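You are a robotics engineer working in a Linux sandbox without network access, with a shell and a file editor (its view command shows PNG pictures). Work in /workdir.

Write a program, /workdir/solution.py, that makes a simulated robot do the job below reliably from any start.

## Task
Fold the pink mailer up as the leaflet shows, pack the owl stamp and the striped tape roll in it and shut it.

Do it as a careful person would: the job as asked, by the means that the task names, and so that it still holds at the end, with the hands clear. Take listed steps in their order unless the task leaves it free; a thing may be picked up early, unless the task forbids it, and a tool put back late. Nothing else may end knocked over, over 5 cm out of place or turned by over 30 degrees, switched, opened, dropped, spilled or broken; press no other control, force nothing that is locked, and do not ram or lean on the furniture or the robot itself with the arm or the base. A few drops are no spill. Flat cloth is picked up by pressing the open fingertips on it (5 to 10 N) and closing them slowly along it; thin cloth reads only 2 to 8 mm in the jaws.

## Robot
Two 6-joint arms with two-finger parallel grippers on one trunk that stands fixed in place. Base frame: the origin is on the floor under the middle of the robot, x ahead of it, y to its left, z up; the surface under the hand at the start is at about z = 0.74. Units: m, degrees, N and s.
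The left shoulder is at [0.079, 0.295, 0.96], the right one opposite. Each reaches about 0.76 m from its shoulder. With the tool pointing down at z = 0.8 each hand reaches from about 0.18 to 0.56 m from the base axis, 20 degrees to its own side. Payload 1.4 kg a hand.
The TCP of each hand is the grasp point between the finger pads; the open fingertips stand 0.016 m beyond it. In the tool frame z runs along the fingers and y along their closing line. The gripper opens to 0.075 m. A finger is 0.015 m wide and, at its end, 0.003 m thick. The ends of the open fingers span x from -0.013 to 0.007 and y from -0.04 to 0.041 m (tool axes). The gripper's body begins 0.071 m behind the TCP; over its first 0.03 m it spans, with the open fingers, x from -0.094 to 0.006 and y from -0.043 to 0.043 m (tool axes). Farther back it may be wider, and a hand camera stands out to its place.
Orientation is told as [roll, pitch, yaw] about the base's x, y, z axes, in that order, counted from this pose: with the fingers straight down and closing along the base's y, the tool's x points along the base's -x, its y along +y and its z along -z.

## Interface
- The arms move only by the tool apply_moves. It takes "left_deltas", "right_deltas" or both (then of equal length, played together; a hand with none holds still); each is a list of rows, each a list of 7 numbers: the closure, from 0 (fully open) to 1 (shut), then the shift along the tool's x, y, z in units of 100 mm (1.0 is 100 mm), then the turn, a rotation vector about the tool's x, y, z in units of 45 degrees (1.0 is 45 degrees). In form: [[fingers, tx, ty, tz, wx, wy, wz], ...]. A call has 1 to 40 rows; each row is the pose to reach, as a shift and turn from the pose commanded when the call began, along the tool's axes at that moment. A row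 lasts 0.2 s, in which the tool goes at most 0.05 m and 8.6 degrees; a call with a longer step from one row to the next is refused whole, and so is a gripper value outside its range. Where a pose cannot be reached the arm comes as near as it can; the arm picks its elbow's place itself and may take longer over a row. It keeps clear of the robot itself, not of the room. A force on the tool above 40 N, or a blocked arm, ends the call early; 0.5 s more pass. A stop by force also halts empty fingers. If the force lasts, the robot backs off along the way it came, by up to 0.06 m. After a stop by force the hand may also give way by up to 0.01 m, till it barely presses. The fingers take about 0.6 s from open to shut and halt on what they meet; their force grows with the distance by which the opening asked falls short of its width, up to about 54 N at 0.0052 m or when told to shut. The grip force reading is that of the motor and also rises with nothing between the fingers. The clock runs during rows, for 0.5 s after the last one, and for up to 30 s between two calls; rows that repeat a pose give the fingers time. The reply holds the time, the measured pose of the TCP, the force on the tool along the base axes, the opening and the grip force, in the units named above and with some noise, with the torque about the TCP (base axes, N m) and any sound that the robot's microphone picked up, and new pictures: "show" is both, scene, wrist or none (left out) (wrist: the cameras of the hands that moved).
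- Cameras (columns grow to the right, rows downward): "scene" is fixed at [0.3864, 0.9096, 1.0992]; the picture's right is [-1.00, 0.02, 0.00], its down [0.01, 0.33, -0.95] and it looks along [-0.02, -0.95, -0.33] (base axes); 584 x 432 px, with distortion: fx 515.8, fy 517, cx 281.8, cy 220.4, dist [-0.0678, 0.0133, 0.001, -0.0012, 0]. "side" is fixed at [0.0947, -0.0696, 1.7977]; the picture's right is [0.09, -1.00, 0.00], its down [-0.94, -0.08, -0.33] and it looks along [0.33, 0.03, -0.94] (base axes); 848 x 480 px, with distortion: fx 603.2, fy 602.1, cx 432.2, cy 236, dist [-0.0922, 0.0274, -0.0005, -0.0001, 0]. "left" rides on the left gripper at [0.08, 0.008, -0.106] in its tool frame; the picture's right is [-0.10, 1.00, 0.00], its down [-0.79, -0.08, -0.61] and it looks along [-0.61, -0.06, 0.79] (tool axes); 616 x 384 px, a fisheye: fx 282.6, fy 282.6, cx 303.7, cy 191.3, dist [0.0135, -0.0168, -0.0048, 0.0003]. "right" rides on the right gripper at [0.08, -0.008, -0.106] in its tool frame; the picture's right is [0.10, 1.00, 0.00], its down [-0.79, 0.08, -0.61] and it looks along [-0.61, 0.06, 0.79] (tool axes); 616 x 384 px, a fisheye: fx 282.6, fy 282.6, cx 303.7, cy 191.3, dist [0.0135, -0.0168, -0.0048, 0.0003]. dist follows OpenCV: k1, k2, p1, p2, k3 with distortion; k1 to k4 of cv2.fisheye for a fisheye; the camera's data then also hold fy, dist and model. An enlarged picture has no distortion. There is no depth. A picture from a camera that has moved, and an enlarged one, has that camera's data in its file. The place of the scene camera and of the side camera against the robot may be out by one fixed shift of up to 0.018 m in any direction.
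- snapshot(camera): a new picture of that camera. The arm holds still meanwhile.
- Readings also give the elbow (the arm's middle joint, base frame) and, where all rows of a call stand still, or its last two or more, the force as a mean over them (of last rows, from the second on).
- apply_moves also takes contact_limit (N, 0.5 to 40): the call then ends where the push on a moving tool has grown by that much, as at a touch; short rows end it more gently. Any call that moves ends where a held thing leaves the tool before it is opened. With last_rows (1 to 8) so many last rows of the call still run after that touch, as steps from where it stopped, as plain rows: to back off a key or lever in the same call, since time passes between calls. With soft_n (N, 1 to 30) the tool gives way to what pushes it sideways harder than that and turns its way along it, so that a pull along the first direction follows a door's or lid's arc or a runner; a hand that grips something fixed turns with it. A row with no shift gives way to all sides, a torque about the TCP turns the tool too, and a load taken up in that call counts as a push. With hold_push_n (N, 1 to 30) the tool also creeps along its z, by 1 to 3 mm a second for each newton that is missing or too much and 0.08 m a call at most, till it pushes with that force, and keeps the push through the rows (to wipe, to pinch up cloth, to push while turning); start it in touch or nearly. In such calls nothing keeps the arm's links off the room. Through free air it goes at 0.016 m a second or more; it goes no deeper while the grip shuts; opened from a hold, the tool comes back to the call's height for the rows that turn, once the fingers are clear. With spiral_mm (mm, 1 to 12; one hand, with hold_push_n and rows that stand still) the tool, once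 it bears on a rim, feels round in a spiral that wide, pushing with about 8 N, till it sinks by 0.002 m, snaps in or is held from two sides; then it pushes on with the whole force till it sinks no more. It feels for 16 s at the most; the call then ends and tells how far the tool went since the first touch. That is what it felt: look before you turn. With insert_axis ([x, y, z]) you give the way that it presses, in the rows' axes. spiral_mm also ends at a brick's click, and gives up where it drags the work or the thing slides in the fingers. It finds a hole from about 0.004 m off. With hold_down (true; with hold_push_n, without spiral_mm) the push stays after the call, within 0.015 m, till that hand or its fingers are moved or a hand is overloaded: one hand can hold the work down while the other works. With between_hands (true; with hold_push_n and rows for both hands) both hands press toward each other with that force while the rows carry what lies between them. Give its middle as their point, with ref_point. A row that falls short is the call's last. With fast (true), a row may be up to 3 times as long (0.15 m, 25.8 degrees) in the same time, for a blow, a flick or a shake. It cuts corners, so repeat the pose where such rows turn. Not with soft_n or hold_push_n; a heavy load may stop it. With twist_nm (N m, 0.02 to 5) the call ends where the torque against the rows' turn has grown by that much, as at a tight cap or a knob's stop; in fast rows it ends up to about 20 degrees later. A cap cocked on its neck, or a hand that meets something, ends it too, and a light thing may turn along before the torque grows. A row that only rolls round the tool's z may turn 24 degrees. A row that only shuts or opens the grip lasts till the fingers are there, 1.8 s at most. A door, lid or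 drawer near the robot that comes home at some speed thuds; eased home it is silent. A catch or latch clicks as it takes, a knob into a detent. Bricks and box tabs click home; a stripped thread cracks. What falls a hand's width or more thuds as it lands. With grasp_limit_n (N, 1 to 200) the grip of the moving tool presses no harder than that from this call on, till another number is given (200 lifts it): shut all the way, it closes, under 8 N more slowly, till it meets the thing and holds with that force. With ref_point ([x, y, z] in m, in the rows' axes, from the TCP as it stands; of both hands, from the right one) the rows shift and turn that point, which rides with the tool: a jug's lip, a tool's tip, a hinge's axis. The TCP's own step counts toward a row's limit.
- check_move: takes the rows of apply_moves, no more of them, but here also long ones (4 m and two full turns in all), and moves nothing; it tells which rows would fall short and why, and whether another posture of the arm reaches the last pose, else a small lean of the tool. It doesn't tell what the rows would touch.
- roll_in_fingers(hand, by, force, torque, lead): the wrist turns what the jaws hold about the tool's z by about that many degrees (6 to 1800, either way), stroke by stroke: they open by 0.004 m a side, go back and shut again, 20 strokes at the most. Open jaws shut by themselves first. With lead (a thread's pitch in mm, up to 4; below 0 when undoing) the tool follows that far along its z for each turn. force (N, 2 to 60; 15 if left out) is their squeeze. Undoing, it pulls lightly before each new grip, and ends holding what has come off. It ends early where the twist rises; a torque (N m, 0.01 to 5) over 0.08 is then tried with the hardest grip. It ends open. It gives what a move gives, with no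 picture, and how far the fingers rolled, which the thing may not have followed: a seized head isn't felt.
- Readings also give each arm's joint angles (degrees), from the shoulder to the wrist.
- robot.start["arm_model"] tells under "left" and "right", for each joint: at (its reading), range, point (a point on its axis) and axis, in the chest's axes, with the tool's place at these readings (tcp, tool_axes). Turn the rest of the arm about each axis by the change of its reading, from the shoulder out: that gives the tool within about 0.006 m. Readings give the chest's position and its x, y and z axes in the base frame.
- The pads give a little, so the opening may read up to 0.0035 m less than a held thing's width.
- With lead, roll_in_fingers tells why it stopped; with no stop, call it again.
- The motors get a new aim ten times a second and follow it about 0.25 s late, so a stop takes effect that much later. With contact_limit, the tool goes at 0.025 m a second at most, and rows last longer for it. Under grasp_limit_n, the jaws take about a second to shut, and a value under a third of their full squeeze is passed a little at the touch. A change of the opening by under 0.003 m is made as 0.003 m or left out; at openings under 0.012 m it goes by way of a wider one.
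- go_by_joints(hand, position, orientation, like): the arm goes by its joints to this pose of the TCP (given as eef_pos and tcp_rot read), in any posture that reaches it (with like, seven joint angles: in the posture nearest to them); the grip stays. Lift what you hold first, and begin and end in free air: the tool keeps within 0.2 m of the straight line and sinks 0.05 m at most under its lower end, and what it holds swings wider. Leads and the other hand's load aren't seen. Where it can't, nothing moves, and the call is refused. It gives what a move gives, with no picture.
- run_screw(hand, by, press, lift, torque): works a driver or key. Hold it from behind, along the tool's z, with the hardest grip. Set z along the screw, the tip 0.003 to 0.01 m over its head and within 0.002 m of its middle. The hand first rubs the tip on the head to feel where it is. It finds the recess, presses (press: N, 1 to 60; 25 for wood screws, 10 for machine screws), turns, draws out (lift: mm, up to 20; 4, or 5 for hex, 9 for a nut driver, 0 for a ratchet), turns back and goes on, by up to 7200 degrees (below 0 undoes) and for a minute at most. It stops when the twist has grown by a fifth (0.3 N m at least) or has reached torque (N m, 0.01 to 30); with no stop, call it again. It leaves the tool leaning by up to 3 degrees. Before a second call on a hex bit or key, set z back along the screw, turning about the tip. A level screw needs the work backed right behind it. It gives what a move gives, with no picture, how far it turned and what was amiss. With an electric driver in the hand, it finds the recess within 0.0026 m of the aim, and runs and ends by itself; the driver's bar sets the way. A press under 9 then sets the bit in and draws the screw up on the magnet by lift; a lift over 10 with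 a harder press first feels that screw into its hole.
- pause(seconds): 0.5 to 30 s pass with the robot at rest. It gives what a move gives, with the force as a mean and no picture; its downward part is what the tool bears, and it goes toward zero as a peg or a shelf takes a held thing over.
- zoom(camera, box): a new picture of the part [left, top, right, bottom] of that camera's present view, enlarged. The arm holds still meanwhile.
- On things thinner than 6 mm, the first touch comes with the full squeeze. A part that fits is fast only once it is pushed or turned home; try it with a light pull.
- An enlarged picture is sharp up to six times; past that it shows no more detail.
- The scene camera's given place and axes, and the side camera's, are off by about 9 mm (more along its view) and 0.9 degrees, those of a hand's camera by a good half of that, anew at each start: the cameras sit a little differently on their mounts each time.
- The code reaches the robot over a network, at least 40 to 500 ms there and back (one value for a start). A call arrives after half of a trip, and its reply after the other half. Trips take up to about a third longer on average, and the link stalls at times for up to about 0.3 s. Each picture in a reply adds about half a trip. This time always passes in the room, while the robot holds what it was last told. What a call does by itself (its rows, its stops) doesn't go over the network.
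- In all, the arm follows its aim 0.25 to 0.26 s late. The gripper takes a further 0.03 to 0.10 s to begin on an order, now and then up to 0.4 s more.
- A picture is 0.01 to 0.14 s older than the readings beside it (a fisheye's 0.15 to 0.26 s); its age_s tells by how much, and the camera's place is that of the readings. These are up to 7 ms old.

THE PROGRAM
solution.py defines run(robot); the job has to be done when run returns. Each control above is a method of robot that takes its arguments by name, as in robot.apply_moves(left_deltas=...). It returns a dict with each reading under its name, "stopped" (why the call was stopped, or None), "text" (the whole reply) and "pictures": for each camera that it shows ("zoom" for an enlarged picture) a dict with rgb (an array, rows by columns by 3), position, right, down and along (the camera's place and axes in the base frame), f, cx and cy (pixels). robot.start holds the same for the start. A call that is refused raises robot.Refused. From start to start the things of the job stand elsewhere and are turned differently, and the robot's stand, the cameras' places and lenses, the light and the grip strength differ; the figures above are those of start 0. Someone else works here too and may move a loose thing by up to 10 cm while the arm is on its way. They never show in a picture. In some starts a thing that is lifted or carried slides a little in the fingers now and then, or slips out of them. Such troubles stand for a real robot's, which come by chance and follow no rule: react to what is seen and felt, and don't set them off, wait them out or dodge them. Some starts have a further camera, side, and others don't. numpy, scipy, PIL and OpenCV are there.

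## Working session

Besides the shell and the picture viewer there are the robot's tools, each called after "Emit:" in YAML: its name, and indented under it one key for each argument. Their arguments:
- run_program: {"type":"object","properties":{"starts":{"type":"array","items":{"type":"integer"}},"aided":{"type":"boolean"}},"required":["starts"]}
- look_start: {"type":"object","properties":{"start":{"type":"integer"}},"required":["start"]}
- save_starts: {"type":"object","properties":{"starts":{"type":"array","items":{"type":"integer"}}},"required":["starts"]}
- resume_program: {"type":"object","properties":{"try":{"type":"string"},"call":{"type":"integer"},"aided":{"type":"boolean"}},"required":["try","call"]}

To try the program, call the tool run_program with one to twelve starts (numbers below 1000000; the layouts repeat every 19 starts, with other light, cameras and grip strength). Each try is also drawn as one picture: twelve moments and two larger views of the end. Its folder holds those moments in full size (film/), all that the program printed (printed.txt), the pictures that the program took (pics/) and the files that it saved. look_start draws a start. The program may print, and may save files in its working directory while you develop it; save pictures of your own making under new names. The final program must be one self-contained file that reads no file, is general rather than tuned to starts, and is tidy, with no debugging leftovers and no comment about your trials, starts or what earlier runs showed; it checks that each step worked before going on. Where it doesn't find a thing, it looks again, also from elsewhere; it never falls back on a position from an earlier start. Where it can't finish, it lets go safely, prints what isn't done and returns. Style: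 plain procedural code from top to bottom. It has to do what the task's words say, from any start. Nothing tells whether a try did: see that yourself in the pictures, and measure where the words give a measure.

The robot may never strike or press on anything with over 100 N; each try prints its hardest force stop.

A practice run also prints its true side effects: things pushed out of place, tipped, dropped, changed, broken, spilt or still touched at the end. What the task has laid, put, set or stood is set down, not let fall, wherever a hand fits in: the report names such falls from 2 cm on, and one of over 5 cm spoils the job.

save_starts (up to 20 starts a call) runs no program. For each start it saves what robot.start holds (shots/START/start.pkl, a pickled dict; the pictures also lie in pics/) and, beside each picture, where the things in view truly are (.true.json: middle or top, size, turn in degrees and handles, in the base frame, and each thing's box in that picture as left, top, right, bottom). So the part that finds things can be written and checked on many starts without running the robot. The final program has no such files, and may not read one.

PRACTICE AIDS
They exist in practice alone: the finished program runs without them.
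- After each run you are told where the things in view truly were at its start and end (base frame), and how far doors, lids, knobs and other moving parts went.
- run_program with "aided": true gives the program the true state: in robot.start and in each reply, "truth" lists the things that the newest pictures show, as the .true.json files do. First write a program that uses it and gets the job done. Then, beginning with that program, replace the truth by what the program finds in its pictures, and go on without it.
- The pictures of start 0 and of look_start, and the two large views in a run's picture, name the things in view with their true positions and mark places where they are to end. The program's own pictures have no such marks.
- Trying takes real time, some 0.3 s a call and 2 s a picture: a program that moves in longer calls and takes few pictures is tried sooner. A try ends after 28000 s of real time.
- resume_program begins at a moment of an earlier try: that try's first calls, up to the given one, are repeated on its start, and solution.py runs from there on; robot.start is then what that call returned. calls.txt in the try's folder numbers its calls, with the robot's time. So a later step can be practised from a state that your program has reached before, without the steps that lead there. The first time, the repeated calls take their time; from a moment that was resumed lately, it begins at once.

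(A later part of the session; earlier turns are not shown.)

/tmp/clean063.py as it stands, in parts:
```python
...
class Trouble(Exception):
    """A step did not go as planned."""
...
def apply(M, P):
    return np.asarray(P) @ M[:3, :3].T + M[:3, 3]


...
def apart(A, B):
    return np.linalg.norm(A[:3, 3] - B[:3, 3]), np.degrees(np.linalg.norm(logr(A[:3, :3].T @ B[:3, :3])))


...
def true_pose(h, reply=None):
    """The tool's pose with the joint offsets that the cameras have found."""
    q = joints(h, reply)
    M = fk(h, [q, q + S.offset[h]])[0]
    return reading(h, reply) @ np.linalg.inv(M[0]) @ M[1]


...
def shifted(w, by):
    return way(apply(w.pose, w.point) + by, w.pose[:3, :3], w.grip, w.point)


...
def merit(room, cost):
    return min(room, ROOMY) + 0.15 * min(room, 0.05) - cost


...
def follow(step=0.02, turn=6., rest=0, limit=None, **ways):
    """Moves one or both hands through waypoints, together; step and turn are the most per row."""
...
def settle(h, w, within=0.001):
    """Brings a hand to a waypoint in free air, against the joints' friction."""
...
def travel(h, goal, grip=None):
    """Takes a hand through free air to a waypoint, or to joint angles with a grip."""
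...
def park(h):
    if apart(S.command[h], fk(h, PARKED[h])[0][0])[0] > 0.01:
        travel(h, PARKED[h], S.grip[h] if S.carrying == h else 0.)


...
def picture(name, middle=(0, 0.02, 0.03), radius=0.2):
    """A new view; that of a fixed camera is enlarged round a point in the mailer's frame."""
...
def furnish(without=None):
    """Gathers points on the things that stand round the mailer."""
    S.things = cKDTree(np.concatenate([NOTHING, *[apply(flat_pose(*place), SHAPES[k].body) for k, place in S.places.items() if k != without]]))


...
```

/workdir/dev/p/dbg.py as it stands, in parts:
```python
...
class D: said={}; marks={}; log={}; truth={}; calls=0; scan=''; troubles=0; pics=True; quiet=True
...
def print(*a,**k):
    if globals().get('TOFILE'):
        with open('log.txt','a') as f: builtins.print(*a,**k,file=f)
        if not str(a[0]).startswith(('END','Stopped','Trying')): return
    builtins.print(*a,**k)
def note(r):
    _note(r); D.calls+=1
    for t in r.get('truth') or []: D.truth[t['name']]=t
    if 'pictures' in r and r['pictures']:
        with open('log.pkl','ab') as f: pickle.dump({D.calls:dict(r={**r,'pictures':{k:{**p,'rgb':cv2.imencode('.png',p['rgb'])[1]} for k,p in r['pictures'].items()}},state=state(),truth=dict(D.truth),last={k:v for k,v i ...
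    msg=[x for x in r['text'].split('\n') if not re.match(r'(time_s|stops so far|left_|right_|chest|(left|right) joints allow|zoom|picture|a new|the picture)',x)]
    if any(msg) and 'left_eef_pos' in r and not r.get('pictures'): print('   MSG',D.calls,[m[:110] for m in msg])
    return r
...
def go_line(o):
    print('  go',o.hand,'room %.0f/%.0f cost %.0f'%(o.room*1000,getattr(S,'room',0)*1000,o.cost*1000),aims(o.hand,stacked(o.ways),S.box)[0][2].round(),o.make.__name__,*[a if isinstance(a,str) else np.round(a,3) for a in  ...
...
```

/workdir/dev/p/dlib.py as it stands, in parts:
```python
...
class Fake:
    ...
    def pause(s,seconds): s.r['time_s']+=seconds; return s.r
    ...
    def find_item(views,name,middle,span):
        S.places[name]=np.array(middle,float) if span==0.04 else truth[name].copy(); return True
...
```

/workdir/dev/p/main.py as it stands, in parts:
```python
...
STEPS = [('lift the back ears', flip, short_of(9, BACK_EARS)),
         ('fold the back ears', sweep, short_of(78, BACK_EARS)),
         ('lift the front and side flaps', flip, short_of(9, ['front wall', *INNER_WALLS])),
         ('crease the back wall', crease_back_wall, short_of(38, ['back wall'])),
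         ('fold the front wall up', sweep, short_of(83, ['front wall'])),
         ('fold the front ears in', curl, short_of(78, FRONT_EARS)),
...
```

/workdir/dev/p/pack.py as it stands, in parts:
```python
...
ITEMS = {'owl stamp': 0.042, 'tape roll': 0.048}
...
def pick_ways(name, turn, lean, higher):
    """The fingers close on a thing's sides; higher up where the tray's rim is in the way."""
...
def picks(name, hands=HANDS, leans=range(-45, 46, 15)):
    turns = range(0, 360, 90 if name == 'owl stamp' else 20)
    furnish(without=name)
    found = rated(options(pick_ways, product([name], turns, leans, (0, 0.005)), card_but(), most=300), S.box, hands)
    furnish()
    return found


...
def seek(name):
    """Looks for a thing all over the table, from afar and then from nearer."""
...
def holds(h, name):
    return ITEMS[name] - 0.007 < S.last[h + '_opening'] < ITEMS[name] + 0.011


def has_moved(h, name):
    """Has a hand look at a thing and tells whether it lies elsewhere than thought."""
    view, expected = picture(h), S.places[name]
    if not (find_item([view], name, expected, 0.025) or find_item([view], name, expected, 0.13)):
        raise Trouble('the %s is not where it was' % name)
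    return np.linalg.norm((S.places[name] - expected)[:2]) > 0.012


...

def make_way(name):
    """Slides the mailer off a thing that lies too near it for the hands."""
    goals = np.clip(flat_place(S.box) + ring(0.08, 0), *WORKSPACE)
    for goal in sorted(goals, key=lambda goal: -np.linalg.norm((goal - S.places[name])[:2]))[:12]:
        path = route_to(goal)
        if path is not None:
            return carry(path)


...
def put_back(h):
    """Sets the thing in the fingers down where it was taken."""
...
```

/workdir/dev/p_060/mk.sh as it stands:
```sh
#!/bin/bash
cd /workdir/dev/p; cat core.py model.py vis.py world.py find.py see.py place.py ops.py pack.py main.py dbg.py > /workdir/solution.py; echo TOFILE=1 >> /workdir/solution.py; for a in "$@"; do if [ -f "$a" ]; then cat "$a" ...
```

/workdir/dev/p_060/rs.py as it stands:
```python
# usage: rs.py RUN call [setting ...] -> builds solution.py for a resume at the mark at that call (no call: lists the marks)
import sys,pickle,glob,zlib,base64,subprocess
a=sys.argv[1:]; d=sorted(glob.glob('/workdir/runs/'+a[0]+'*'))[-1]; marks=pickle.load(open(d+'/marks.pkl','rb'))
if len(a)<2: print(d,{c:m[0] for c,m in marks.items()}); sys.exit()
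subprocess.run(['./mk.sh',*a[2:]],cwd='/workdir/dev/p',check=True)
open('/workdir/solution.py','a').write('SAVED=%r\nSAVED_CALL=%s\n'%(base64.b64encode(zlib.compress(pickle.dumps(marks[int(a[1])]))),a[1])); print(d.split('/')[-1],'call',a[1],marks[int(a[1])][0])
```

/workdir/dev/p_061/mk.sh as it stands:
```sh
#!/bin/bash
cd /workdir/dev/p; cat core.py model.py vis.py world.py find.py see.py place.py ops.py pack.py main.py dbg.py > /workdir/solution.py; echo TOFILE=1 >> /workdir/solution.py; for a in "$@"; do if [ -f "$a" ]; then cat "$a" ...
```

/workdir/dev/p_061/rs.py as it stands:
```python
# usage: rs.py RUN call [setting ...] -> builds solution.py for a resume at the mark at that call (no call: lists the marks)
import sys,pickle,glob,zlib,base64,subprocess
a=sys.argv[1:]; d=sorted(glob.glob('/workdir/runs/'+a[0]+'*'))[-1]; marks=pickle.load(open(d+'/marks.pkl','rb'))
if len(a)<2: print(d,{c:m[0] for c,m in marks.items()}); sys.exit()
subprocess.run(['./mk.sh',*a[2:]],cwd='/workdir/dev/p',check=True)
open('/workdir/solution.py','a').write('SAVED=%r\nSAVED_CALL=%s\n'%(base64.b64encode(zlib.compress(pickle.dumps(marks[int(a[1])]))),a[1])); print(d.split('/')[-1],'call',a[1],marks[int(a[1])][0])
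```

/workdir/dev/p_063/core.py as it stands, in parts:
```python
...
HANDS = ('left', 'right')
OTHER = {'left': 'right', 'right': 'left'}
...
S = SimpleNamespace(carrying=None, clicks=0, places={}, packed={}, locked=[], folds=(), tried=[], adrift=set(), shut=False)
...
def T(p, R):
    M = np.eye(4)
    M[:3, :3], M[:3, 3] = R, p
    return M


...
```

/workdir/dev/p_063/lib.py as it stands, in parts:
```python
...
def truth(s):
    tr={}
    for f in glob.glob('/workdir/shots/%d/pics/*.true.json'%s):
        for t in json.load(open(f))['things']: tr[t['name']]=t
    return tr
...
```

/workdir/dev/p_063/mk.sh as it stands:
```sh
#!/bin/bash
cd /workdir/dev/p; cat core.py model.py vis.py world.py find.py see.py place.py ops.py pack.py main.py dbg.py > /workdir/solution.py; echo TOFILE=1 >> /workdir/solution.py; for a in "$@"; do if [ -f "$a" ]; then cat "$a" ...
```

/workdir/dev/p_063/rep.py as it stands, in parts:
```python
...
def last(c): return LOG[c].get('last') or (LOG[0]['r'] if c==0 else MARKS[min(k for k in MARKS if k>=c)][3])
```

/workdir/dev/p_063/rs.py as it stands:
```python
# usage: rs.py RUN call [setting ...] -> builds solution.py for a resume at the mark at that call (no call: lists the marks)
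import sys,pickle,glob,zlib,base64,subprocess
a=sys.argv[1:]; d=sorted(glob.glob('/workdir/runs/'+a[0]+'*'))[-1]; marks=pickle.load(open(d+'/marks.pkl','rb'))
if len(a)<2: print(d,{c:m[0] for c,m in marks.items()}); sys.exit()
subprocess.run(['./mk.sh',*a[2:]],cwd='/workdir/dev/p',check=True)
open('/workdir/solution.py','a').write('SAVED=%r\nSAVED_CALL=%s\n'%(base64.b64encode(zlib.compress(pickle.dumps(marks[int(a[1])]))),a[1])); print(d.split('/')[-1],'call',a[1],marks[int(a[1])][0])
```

```bash
cd /workdir; cp dev/solution_063.py solution.py; sed -n '1,/MARK shut/p' runs/065_start94/log.txt | grep -v " t \[" | cut -c1-170 | head -70
```

```text
   item owl  s[494 -27 -87]0.32 l[481 -128 -155]0.67 r[470 -145 -156]0.58 T[473 -136 753] -156 0
   tray [485 -178 20] [0.34 0.65 0.95] None
   item owl  s[496 -27 -84]0.30 l[481 -128 205]0.65 r[470 -145 -155]0.58 T[473 -136 753] -156 0
   item tape s[530 -179 88]0.24 l[510 -208 -114]0.46 r[498 -221 -120]0.82 T[500 -213 753] 19 0
   places leaf[799 225 -11] tray[485 -178 20] owl [481 -128 205] tape[498 -221 -120] edge 0.299
  move [0.393 0.176 -66.455] -> [0.412 0.124 -118.776] room 4 cost 2/0 n243 from None
  go left room 62/62 cost 0 [29 23 121 35 92 -38] carry_ways front wall -0.04 1 0
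569 see l?0.17/0.42 e[-6 4 1]   t1113 box 399,172,-67,0 fw=89 bw=89.5 lfe=89.4 lbe=89.4 low=89.6 lwt=90.2 liw=89.1 rfe=89.4 rbe=89.4 row=89.6 rwt=90.2 riw=89.2
571 see sc0.72/0.74 r0.64/0.64 e[-6 4 1]   t1113 box 399,172,-67,0
575 carried t1124 l[-11.1 -4.2 43] F[0.3 0.2 -1.5] o2.5 g55 box 416,122,-119,0
580 see l?0.01/0.56 sc0.82/0.82 r0.60/0.61 e[-5 4 0]   t1128 box 415,122,-119,0
  move [0.41 0.126 -118.52] -> [0.413 0.122 -137.905] room 22 cost 2/0 n134 from 4 cost 2
  go left room 72/72 cost 0 [12 29 112 38 90 74] carry_ways front wall -0.04 -1 0
583 see l?0.62/0.61 e[-8 2 1]   t1142 box 415,122,-119,0
589 carried t1153 l[-53.6 -32.5 41.7] F[0.2 0.7 -2.7] o2.5 g55 box 415,120,-139,0
594 see l?0.25/0.49 sc0.72/0.73 r0.76/0.79 e[-6 4 -0]   t1157 box 415,120,-139,0
  go right room 14/22 cost 2 [21 53 77 51 75 -94] pick_ways owl stamp 0 -15 0
   item owl  r[466 -130 204]0.80 T[473 -136 753] -156 0
  go right room 27/22 cost 2 [22 49 83 48 75 -92] pick_ways owl stamp 0 -15 0
   item owl  r[466 -131 205]0.77 T[473 -136 753] -156 0
   item owl  r[468 -134 204]0.78 T[473 -136 753] -156 0
603 down t1175 r[123.9 229.9 14.8] F[-0.2 -0.1 -1.3] o61.9 g0 box 415,120,-139,0
604 gripped t1178 r[124.5 229.9 12.2] F[0 -0 -0.3] o41.6 g17 box 415,120,-139,0
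  go right room 22/22 cost 2 [51 63 57 45 93 10] put_ways owl stamp 0.028 1 -15
607 see r0.70/0.59 e[-6 4 -0]   t1188 box 415,120,-139,0
610 above t1192 r[27.6 0.2 98.4] F[0 -0.2 -0.4] o41.6 g17 box 415,120,-139,0
613 set t1198 r[31.5 -0.5 14.7] F[-0.7 -0.3 -4.6] o41.6 g17 box 415,120,-139,0
614 opened t1200 r[31.9 0 12.8] F[-0.4 -0.3 -4] o46.4 g0 box 415,120,-139,0
618 see r0.62/0.57 sc0.67/0.67 l0.72/0.73 e[-7 5 0]   t1204 box 415,120,-139,0
621 see l0.81/0.81 e[-10 4 -0]   t1221 box 416,119,-138,0 l=-0.7
   item owl  l[387 100 132]0.81 T[393 97 752] 131 0
621 == MARK pack the stamp and the tape cpu19 t1221 box 416,119,-138,0 fw=89.4 bw=89.6 lfe=89.4 lbe=89.4 low=89.6 lwt=90.1 liw=89.3 rfe=89.4 rbe=89.4 row=89.6 rwt=90 riw=
   item tape s[331 -77 167]0.00 l[496 -195 80]0.23 r[503 -214 132]0.88 T[499 -214 753] 19 0
   tray [490 -174 18] [0.25 0.31 0.98] None
   item tape s[336 -73 165]0.00 l[496 -196 -54]0.23 r[503 -214 70]0.88 T[499 -214 753] 19 0
   places leaf[799 225 -11] tray[490 -174 18] tape[503 -214 70] edge 0.299
  move [0.406 0.123 -138.415] -> [0.41 0.054 -132.713] room 16 cost 4/3 n144 from 9 cost 8
  go left room 67/67 cost 0 [15 34 103 43 91 57] carry_ways front wall -0.02 -1 0
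630 see l?0.36/0.41 e[-10 4 -0]   t1235 box 416,119,-138,0
632 see sc0.70/0.69 r0.77/0.78 e[-6 3 0]   t1235 box 416,119,-138,0
636 carried t1244 l[29.2 -3.6 43.1] F[0.2 0.1 -1] o2.5 g55 box 415,54,-134,0 fw=90.1
641 see l?0.04/0.48 sc0.73/0.71 r0.80/0.78 e[-4 4 1]   t1249 box 415,54,-134,0
  go right room 28/17 cost 2 [10 50 83 42 76 -69] pick_ways tape roll 100 -15 0
   item tape r[497 -206 180]1.00 T[499 -214 753] 19 0
   item tape r[503 -175 61]0.24 T[470 -165 753] 23 0
   item tape r[469 -157 87]0.46 T[470 -165 753] 23 0
Trying again to pack the stamp and the tape: the tape roll is not where it was
647 TROUBLE t1262 box 415,54,-134,0
653 see l0.99/0.98 r0.82/0.81 sc0.81/0.80 e[-4 4 0]   t1271 box 415,54,-134,0
   item tape s[336 -73 165]0.00 l[654 -23 69]0.12 r[467 -161 53]0.91 T[470 -165 753] 23 0
  go right room 35/18 cost 2 [19 43 96 26 89 -4] pick_ways tape roll 60 -15 0
   item tape r[467 -156 -103]1.00 T[470 -165 753] 23 0
   item tape r[469 -156 92]1.00 T[470 -165 753] 23 0
662 down t1284 r[115.2 187.3 14.7] F[-0.4 -0 -1.8] o67.4 g0 box 415,54,-134,0
663 gripped t1287 r[115.2 187.2 14.4] F[-0.3 0.1 -1.7] o47.5 g16 box 415,54,-134,0
  go right room 18/18 cost 4 [46 66 53 47 90 -1] put_ways tape roll -0.028 1 -15
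666 see r?0.17/0.00 e[-4 4 0]   t1298 box 415,54,-134,0
668 see sc0.73/0.74 l0.96/0.96 e[-4 4 0]   t1298 box 415,54,-134,0
670 above t1302 r[-28.3 -0.3 99.2] F[0.3 -0.2 -0.3] o47.5 g16 box 415,54,-134,0
673 set t1308 r[-25.8 -0 15.1] F[-0.6 -0.2 -4.6] o47.5 g16 box 416,54,-134,0
674 opened t1310 r[-26.3 0 15.5] F[-0.6 -0.3 -4.6] o52.3 g0 box 416,54,-134,0 bw=88.3 l=-2.7
678 see r0.86/0.81 sc0.75/0.74 l0.96/0.98 e[-6 5 -0]   t1313 box 417,53,-134,0 bw=89.1 l=-1.5
680 see r0.97/0.97 e[-5 3 0]   t1321 box 419,52,-134,0
   item tape r[436 74 -6]0.86 T[440 70 752] 47 0
680 == MARK pack the stamp and the tape cpu29 t1321 box 419,52,-134,0 fw=90.1 bw=89.1 l=-1.5 lfe=89.4 lbe=89.4 low=89.6 lwt=89.9 liw=89.4 rfe=89.4 rbe=89.4 row=89.6 rwt=8
   tray [489 -177 19] [0.47 0.12 0.99] None
   places leaf[799 225 -11] tray[489 -177 19] edge 0.299
  move [0.414 0.055 -133.523] -> [0.389 0.116 -91.692] room 38 cost 5/0 n5 from None
  go left room 55/55 cost 0 [37 35 102 44 90 -96] carry_ways front wall -0.02 1 0
686 see l0.94/0.92 e[-6 4 0]   t1337 box 419,52,-134,0
```

```bash
cd /workdir/dev/p; export OMP_NUM_THREADS=1 OPENBLAS_NUM_THREADS=1
PYTHONPATH=. python3 - <<'EOF'
s=open('pack.py').read()
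a=s.index('def has_moved'); b=s.index("def make_way")
s=s[:a]+'''def stays(h, name):
    """Has a hand look at a thing and tells whether it is seen to lie where it was."""
    view, expected = picture(h), S.places[name]
    seen = find_item([view], name, expected, 0.025) or find_item([view], name, expected, 0.13)
    return seen and np.linalg.norm((S.places[name] - expected)[:2]) < 0.012


def reach_for(name, hands, leans):
    """Brings an open hand just over a thing, following it if it is moved; gives the hand, its lean and the waypoints to take it."""
    for attempt in range(5):
        found = picks(name, hands, leans)
        if not found:
            raise Trouble('the %s is out of reach' % name)
        o = min(found, key=lambda o: apart(S.box @ o.ways[0].pose, S.command[o.hand])[1] * 4e-5 - merit(o.room, o.cost))
        h, heading = o.hand, o.choice[1] + S.places[name][2]
        go_line(o)  #D
        park(OTHER[h])
        travel(h, o.ways[0])
        if stays(h, name):
            turn = heading - S.places[name][2]
            ways, _ = pick_ways(name, turn if name == 'tape roll' else 90 * round(turn / 90), *o.choice[2:])
            settle(h, ways[1], 0.002)
            if attempt > 2 or stays(h, name):
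                return h, o.choice[2], ways[:3]
            follow(0.01, **{h: ways[0]})
    raise Trouble('the %s is not where it was' % name)


'''+s[b:]
open('pack.py','w').write(s)
EOF
python3 rs.py 061_start94 558 "STOP='shut the lid'" "DROPS=[0.5,None,0.75]" TROUBLES=5
```

```text
061_start94 call 558 lock the sides
```

Emit:
resume_program:
  try: "061_start94"
  call: 558
  aided: true

```text
start 94: the program ran to its end; ended at 1202 s after 57 calls; force stops 0; side effects: owl stamp was dropped, not set down; owl stamp was let fall 18 cm into its place; picture: runs/066_start94/film.png
truly, at the start (base frame, m): pink mailer middle [0.471, 0.235, 0.741], turned -57.0 degrees; owl stamp middle [0.473, -0.136, 0.753], turned -156.0 degrees; pink mailer inside top [0.475, 0.238, 0.743], turned -57.0 degrees; striped tape roll middle [0.5, -0.213, 0.753], turned 19.0 degrees; order tray middle [0.486, -0.174, 0.744], turned -161.0 degrees; pink mailer left inner wall middle [0.368, 0.393, 0.741], turned to -0.0 degrees (shut 90.0, open 0.0); pink mailer left wall top middle [0.386, 0.365, 0.741], turned to -0.0 degrees (shut 90.0, open 0.0); pink mailer right front ear middle [0.462, 0.101, 0.741], turned to -0.0 degrees (shut 90.0, open 0.0); pink mailer left outer wall middle [0.405, 0.336, 0.741], turned to -0.0 degrees (shut 90.0, open 0.0); pink mailer left front ear middle [0.344, 0.28, 0.741], turned to -0.0 degrees (shut 90.0, open 0.0); pink mailer left back ear middle [0.48, 0.37, 0.741], turned to 0.0 degrees (shut 90.0, open 0.0); pink mailer front wall middle [0.402, 0.19, 0.741], turned to 0.0 degrees (shut 90.0, open 0.0); pink mailer right inner wall middle [0.575, 0.078, 0.741], turned to -0.0 degrees (shut 90.0, open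 0.0); pink mailer right wall top middle [0.556, 0.106, 0.741], turned to -0.0 degrees (shut 90.0, open 0.0); pink mailer right outer wall middle [0.537, 0.135, 0.741], turned to -0.0 degrees (shut 90.0, open 0.0); pink mailer left lid wing middle [0.554, 0.409, 0.741], turned to 0.0 degrees (shut 90.0, open 0.0)
truly, at the end (base frame, m): pink mailer middle [0.415, 0.119, 0.741], turned -138.0 degrees; owl stamp middle [0.332, 0.033, 0.765], turned -57.0 degrees; pink mailer inside top [0.418, 0.116, 0.743], turned -138.0 degrees; striped tape roll middle [0.5, -0.214, 0.753], turned 19.0 degrees; pink mailer tuck flap middle [0.451, 0.079, 0.932], turned to -0.0 degrees (shut 90.0, open 0.0); pink mailer left wall top middle [0.479, 0.176, 0.805], turned to 90.1 degrees (shut 90.0, open 0.0)
truly, parts that move: pink mailer left inner wall turns from 90 (shut) to 0 (open) degrees: -0 at the start, -0 to 89.3 on the way, 89.3 at the end; pink mailer left wall top turns from 90 (shut) to 0 (open) degrees: -0 at the start, -0 to 90.2 on the way, 90.1 at the end; pink mailer right front ear turns from 90 (shut) to 0 (open) degrees: -0 at the start, -0 to 89.4 on the way, 89.4 at the end; pink mailer left outer wall turns from 90 (shut) to 0 (open) degrees: -0 at the start, -0 to 89.6 on the way, 89.6 at the end; pink mailer left front ear turns from 90 (shut) to 0 (open) degrees: -0 at the start, -0 to 89.4 on the way, 89.4 at the end; pink mailer left back ear turns from 90 (shut) to 0 (open) degrees: 0 at the start, 0 to 89.4 on the way, 89.4 at the end; pink mailer front wall turns from 90 (shut) to 0 (open) degrees: 0 at the start, 0 to 89.4 on the way, 89.4 at the end; pink mailer right inner wall turns from 90 (shut) to 0 (open) degrees: -0 at the start, -0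 to 89.3 on the way, 89.3 at the end
Trying again to pack the stamp and the tape: injected drop
END crash 
  File "solution.py", line 961, in locate
    scores = shape_scores(views, cues, shape, places)
  File "solution.py", line 953, in shape_scores
    return np.array([shown(view, image, points) @ weights for view, image in zip(views, cues)]) / np.abs(weights).sum()
                     ~~~~~^^^^^^^^^^^^^^^^^^^^^
  File "solution.py", line 946, in shown
    return sample(image, project(view.pic, view.camera, points.reshape(-1, 3)).reshape(len(points), -1, 2))
  File "solution.py", line 632, in sample
    return cv2.remap(image, xy[..., 0], xy[..., 1], how, borderMode=cv2.BORDER_REPLICATE)
           ~~~~~~~~~^^^^^^^^^^^^^^^^^^^^^^^^^^^^^^^^^^^^^^^^^^^^^^^^^^^^^^^^^^^^^^^^^^^^^
cv2.error: OpenCV(4.12.0) /io/opencv/modules/imgproc/src/imgwarp.cpp:1713: error: (-215:Assertion failed) dst.cols < SHRT_MAX && dst.rows < SHRT_MAX && src.cols < SHRT_MAX && src.rows < SHRT_MAX in function 'remap'


END cpu16 [] troubles 1
```

```bash
cd /workdir; cp dev/solution_063.py solution.py; sed -n '/gripped/,/MARK shut/p' runs/066_start94/log.txt | grep -v " t \[" | cut -c1-190 | head -90
```

```text
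603 gripped t1176 r[123.3 222.6 12.4] F[-0 -0.1 -0.3] o41.6 g16 box 415,119,-138,0
  go right room 22/22 cost 2 [51 63 58 45 92 9] put_ways owl stamp 0.028 1 -15
605 dropping t1186 r[135.8 3.5 214.2] F[-0 -0.1 0.8] o41.6 g17 box 415,119,-138,0
   at [0.307 0.029 0.964]
   MSG 606 ['heard: thud']
Trying again to pack the stamp and the tape: injected drop
606 TROUBLE t1192 box 415,119,-138,0
612 see l0.75/0.75 r0.75/0.74 sc0.83/0.83 e[-5 4 -0]   t1199 box 415,119,-138,0
   item owl  s[554 -183 183]0.19 l[455 -234 -137]0.21 r[492 -211 156]0.34 T[332 33 765] -57 90
END crash 
  File "solution.py", line 961, in locate
    scores = shape_scores(views, cues, shape, places)
  File "solution.py", line 953, in shape_scores
    return np.array([shown(view, image, points) @ weights for view, image in zip(views, cues)]) / np.abs(weights).sum()
                     ~~~~~^^^^^^^^^^^^^^^^^^^^^
  File "solution.py", line 946, in shown
    return sample(image, project(view.pic, view.camera, points.reshape(-1, 3)).reshape(len(points), -1, 2))
  File "solution.py", line 632, in sample
    return cv2.remap(image, xy[..., 0], xy[..., 1], how, borderMode=cv2.BORDER_REPLICATE)
           ~~~~~~~~~^^^^^^^^^^^^^^^^^^^^^^^^^^^^^^^^^^^^^^^^^^^^^^^^^^^^^^^^^^^^^^^^^^^^^
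cv2.error: OpenCV(4.12.0) /io/opencv/modules/imgproc/src/imgwarp.cpp:1713: error: (-215:Assertion failed) dst.cols < SHRT_MAX && dst.rows < SHRT_MAX && src.cols < SHRT_MAX && src.rows < SHRT


END cpu16 [] troubles 1
615 MARK end t1199 box 415,119,-138,0 fw=89.4 bw=89.6 lfe=89.4 lbe=89.4 low=89.6 lwt=90.1 liw=89.3 rfe=89.4 rbe=89.4 row=89.6 rwt=90 riw=89.3
```

```bash
cd /workdir/dev/p; export OMP_NUM_THREADS=1 OPENBLAS_NUM_THREADS=1; grep -n "def sample" -A8 vis.py; grep -n "locate(" *.py | grep -v "^\(ev\|x\|m1\|t[0-9]\|e1\)" | cut -c1-210
cat > slipt.txt <<'EOF'
def carry_test(names):
    name=names[0]; S.folds=[]; D.pics=False
    seek(name); h,lean,ways=reach_for(name,HANDS,(0,-15,-30))
    follow(0.006, rest=1, **{h: ways[2]})
    for w in ways: w.grip=1.
    follow(rest=5, limit=20, **{h: ways[2]})
    if not holds(h,name): raise Trouble('not held')
    S.carrying, S.taken = h, SimpleNamespace(lean=lean, box=S.box, ways=ways); del S.places[name]; furnish(); S.packed[name]=np.zeros(2)
    def rel(tag):
        note(S.robot.snapshot(camera=h)); t=D.truth[{'tape roll':'striped tape roll'}.get(name,name)]
        builtins.print(name[:3],tag,np.round(apply(np.linalg.inv(true_pose(h)),t['centre'])*1000),t['tilt'],'o%.1f'%(S.last[h+'_opening']*1000),'z%.0f'%(t['centre'][2]*1000),end=' | ')
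    try:
        rel('g'); follow(0.01, **{h: ways[1::-1]}); rel('up')
        far=shifted(ways[0],S.box[:3,:3].T@np.array([-0.05,0.15,0.08])); travel(h,far); rel('far'); travel(h,ways[0]); rel('back')
        put_back(h)
    except Trouble as e:
        note(S.robot.pause(seconds=1)); rel('LOST '+str(e)[:70]); S.carrying=None; raise
STEPS[:]=[('carry',carry_test,lambda:[n for n in ITEMS if n not in S.packed])]
EOF
./mk.sh slipt.txt SIDECAM=1
```

```text
33:def sample(image, xy, how=cv2.INTER_LINEAR):
34-    xy = xy.astype(np.float32)
35-    return cv2.remap(image, xy[..., 0], xy[..., 1], how, borderMode=cv2.BORDER_REPLICATE)
36-
37-
38-def covered(frames, eye, points, own, reach=0.995, grow=0.002):
39-    """Which sight lines from the eye pass through a panel other than their own."""
40-    hit = np.zeros(len(points), bool)
41-    for i, (name, p) in enumerate(PANELS.items()):
find.py:55:def locate(views, shape, middle, span, count=1500):
see.py:40:        S.box = flat_pose(*locate([view], mailer_shape(), (0.4, 0.1, -90), (0.3, 0.4, 180), 20000)[0])
see.py:47:    S.places['leaflet'], _ = locate(found, SHAPES['leaflet'], (0.7, 0.15, 0), (0.2, 0.35, 35), 20000)
see.py:56:    place, scores = locate(views, SHAPES['tray'], *((S.places['tray'], (0.11, 0.11, 30)) if known else ((0.42, -0.1, 0), (0.28, 0.32, 90))), 8000)
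see.py:69:    places = [locate([view], SHAPES[name], middle, (span, span, 180), int(3000 + 3e5 * span ** 2)) for view in views]
see.py:90:        view.guess = np.linalg.inv(flat_pose(*locate([view], mailer_shape(without), flat_place(S.box), span, 5000)[0])) @ view.camera
```

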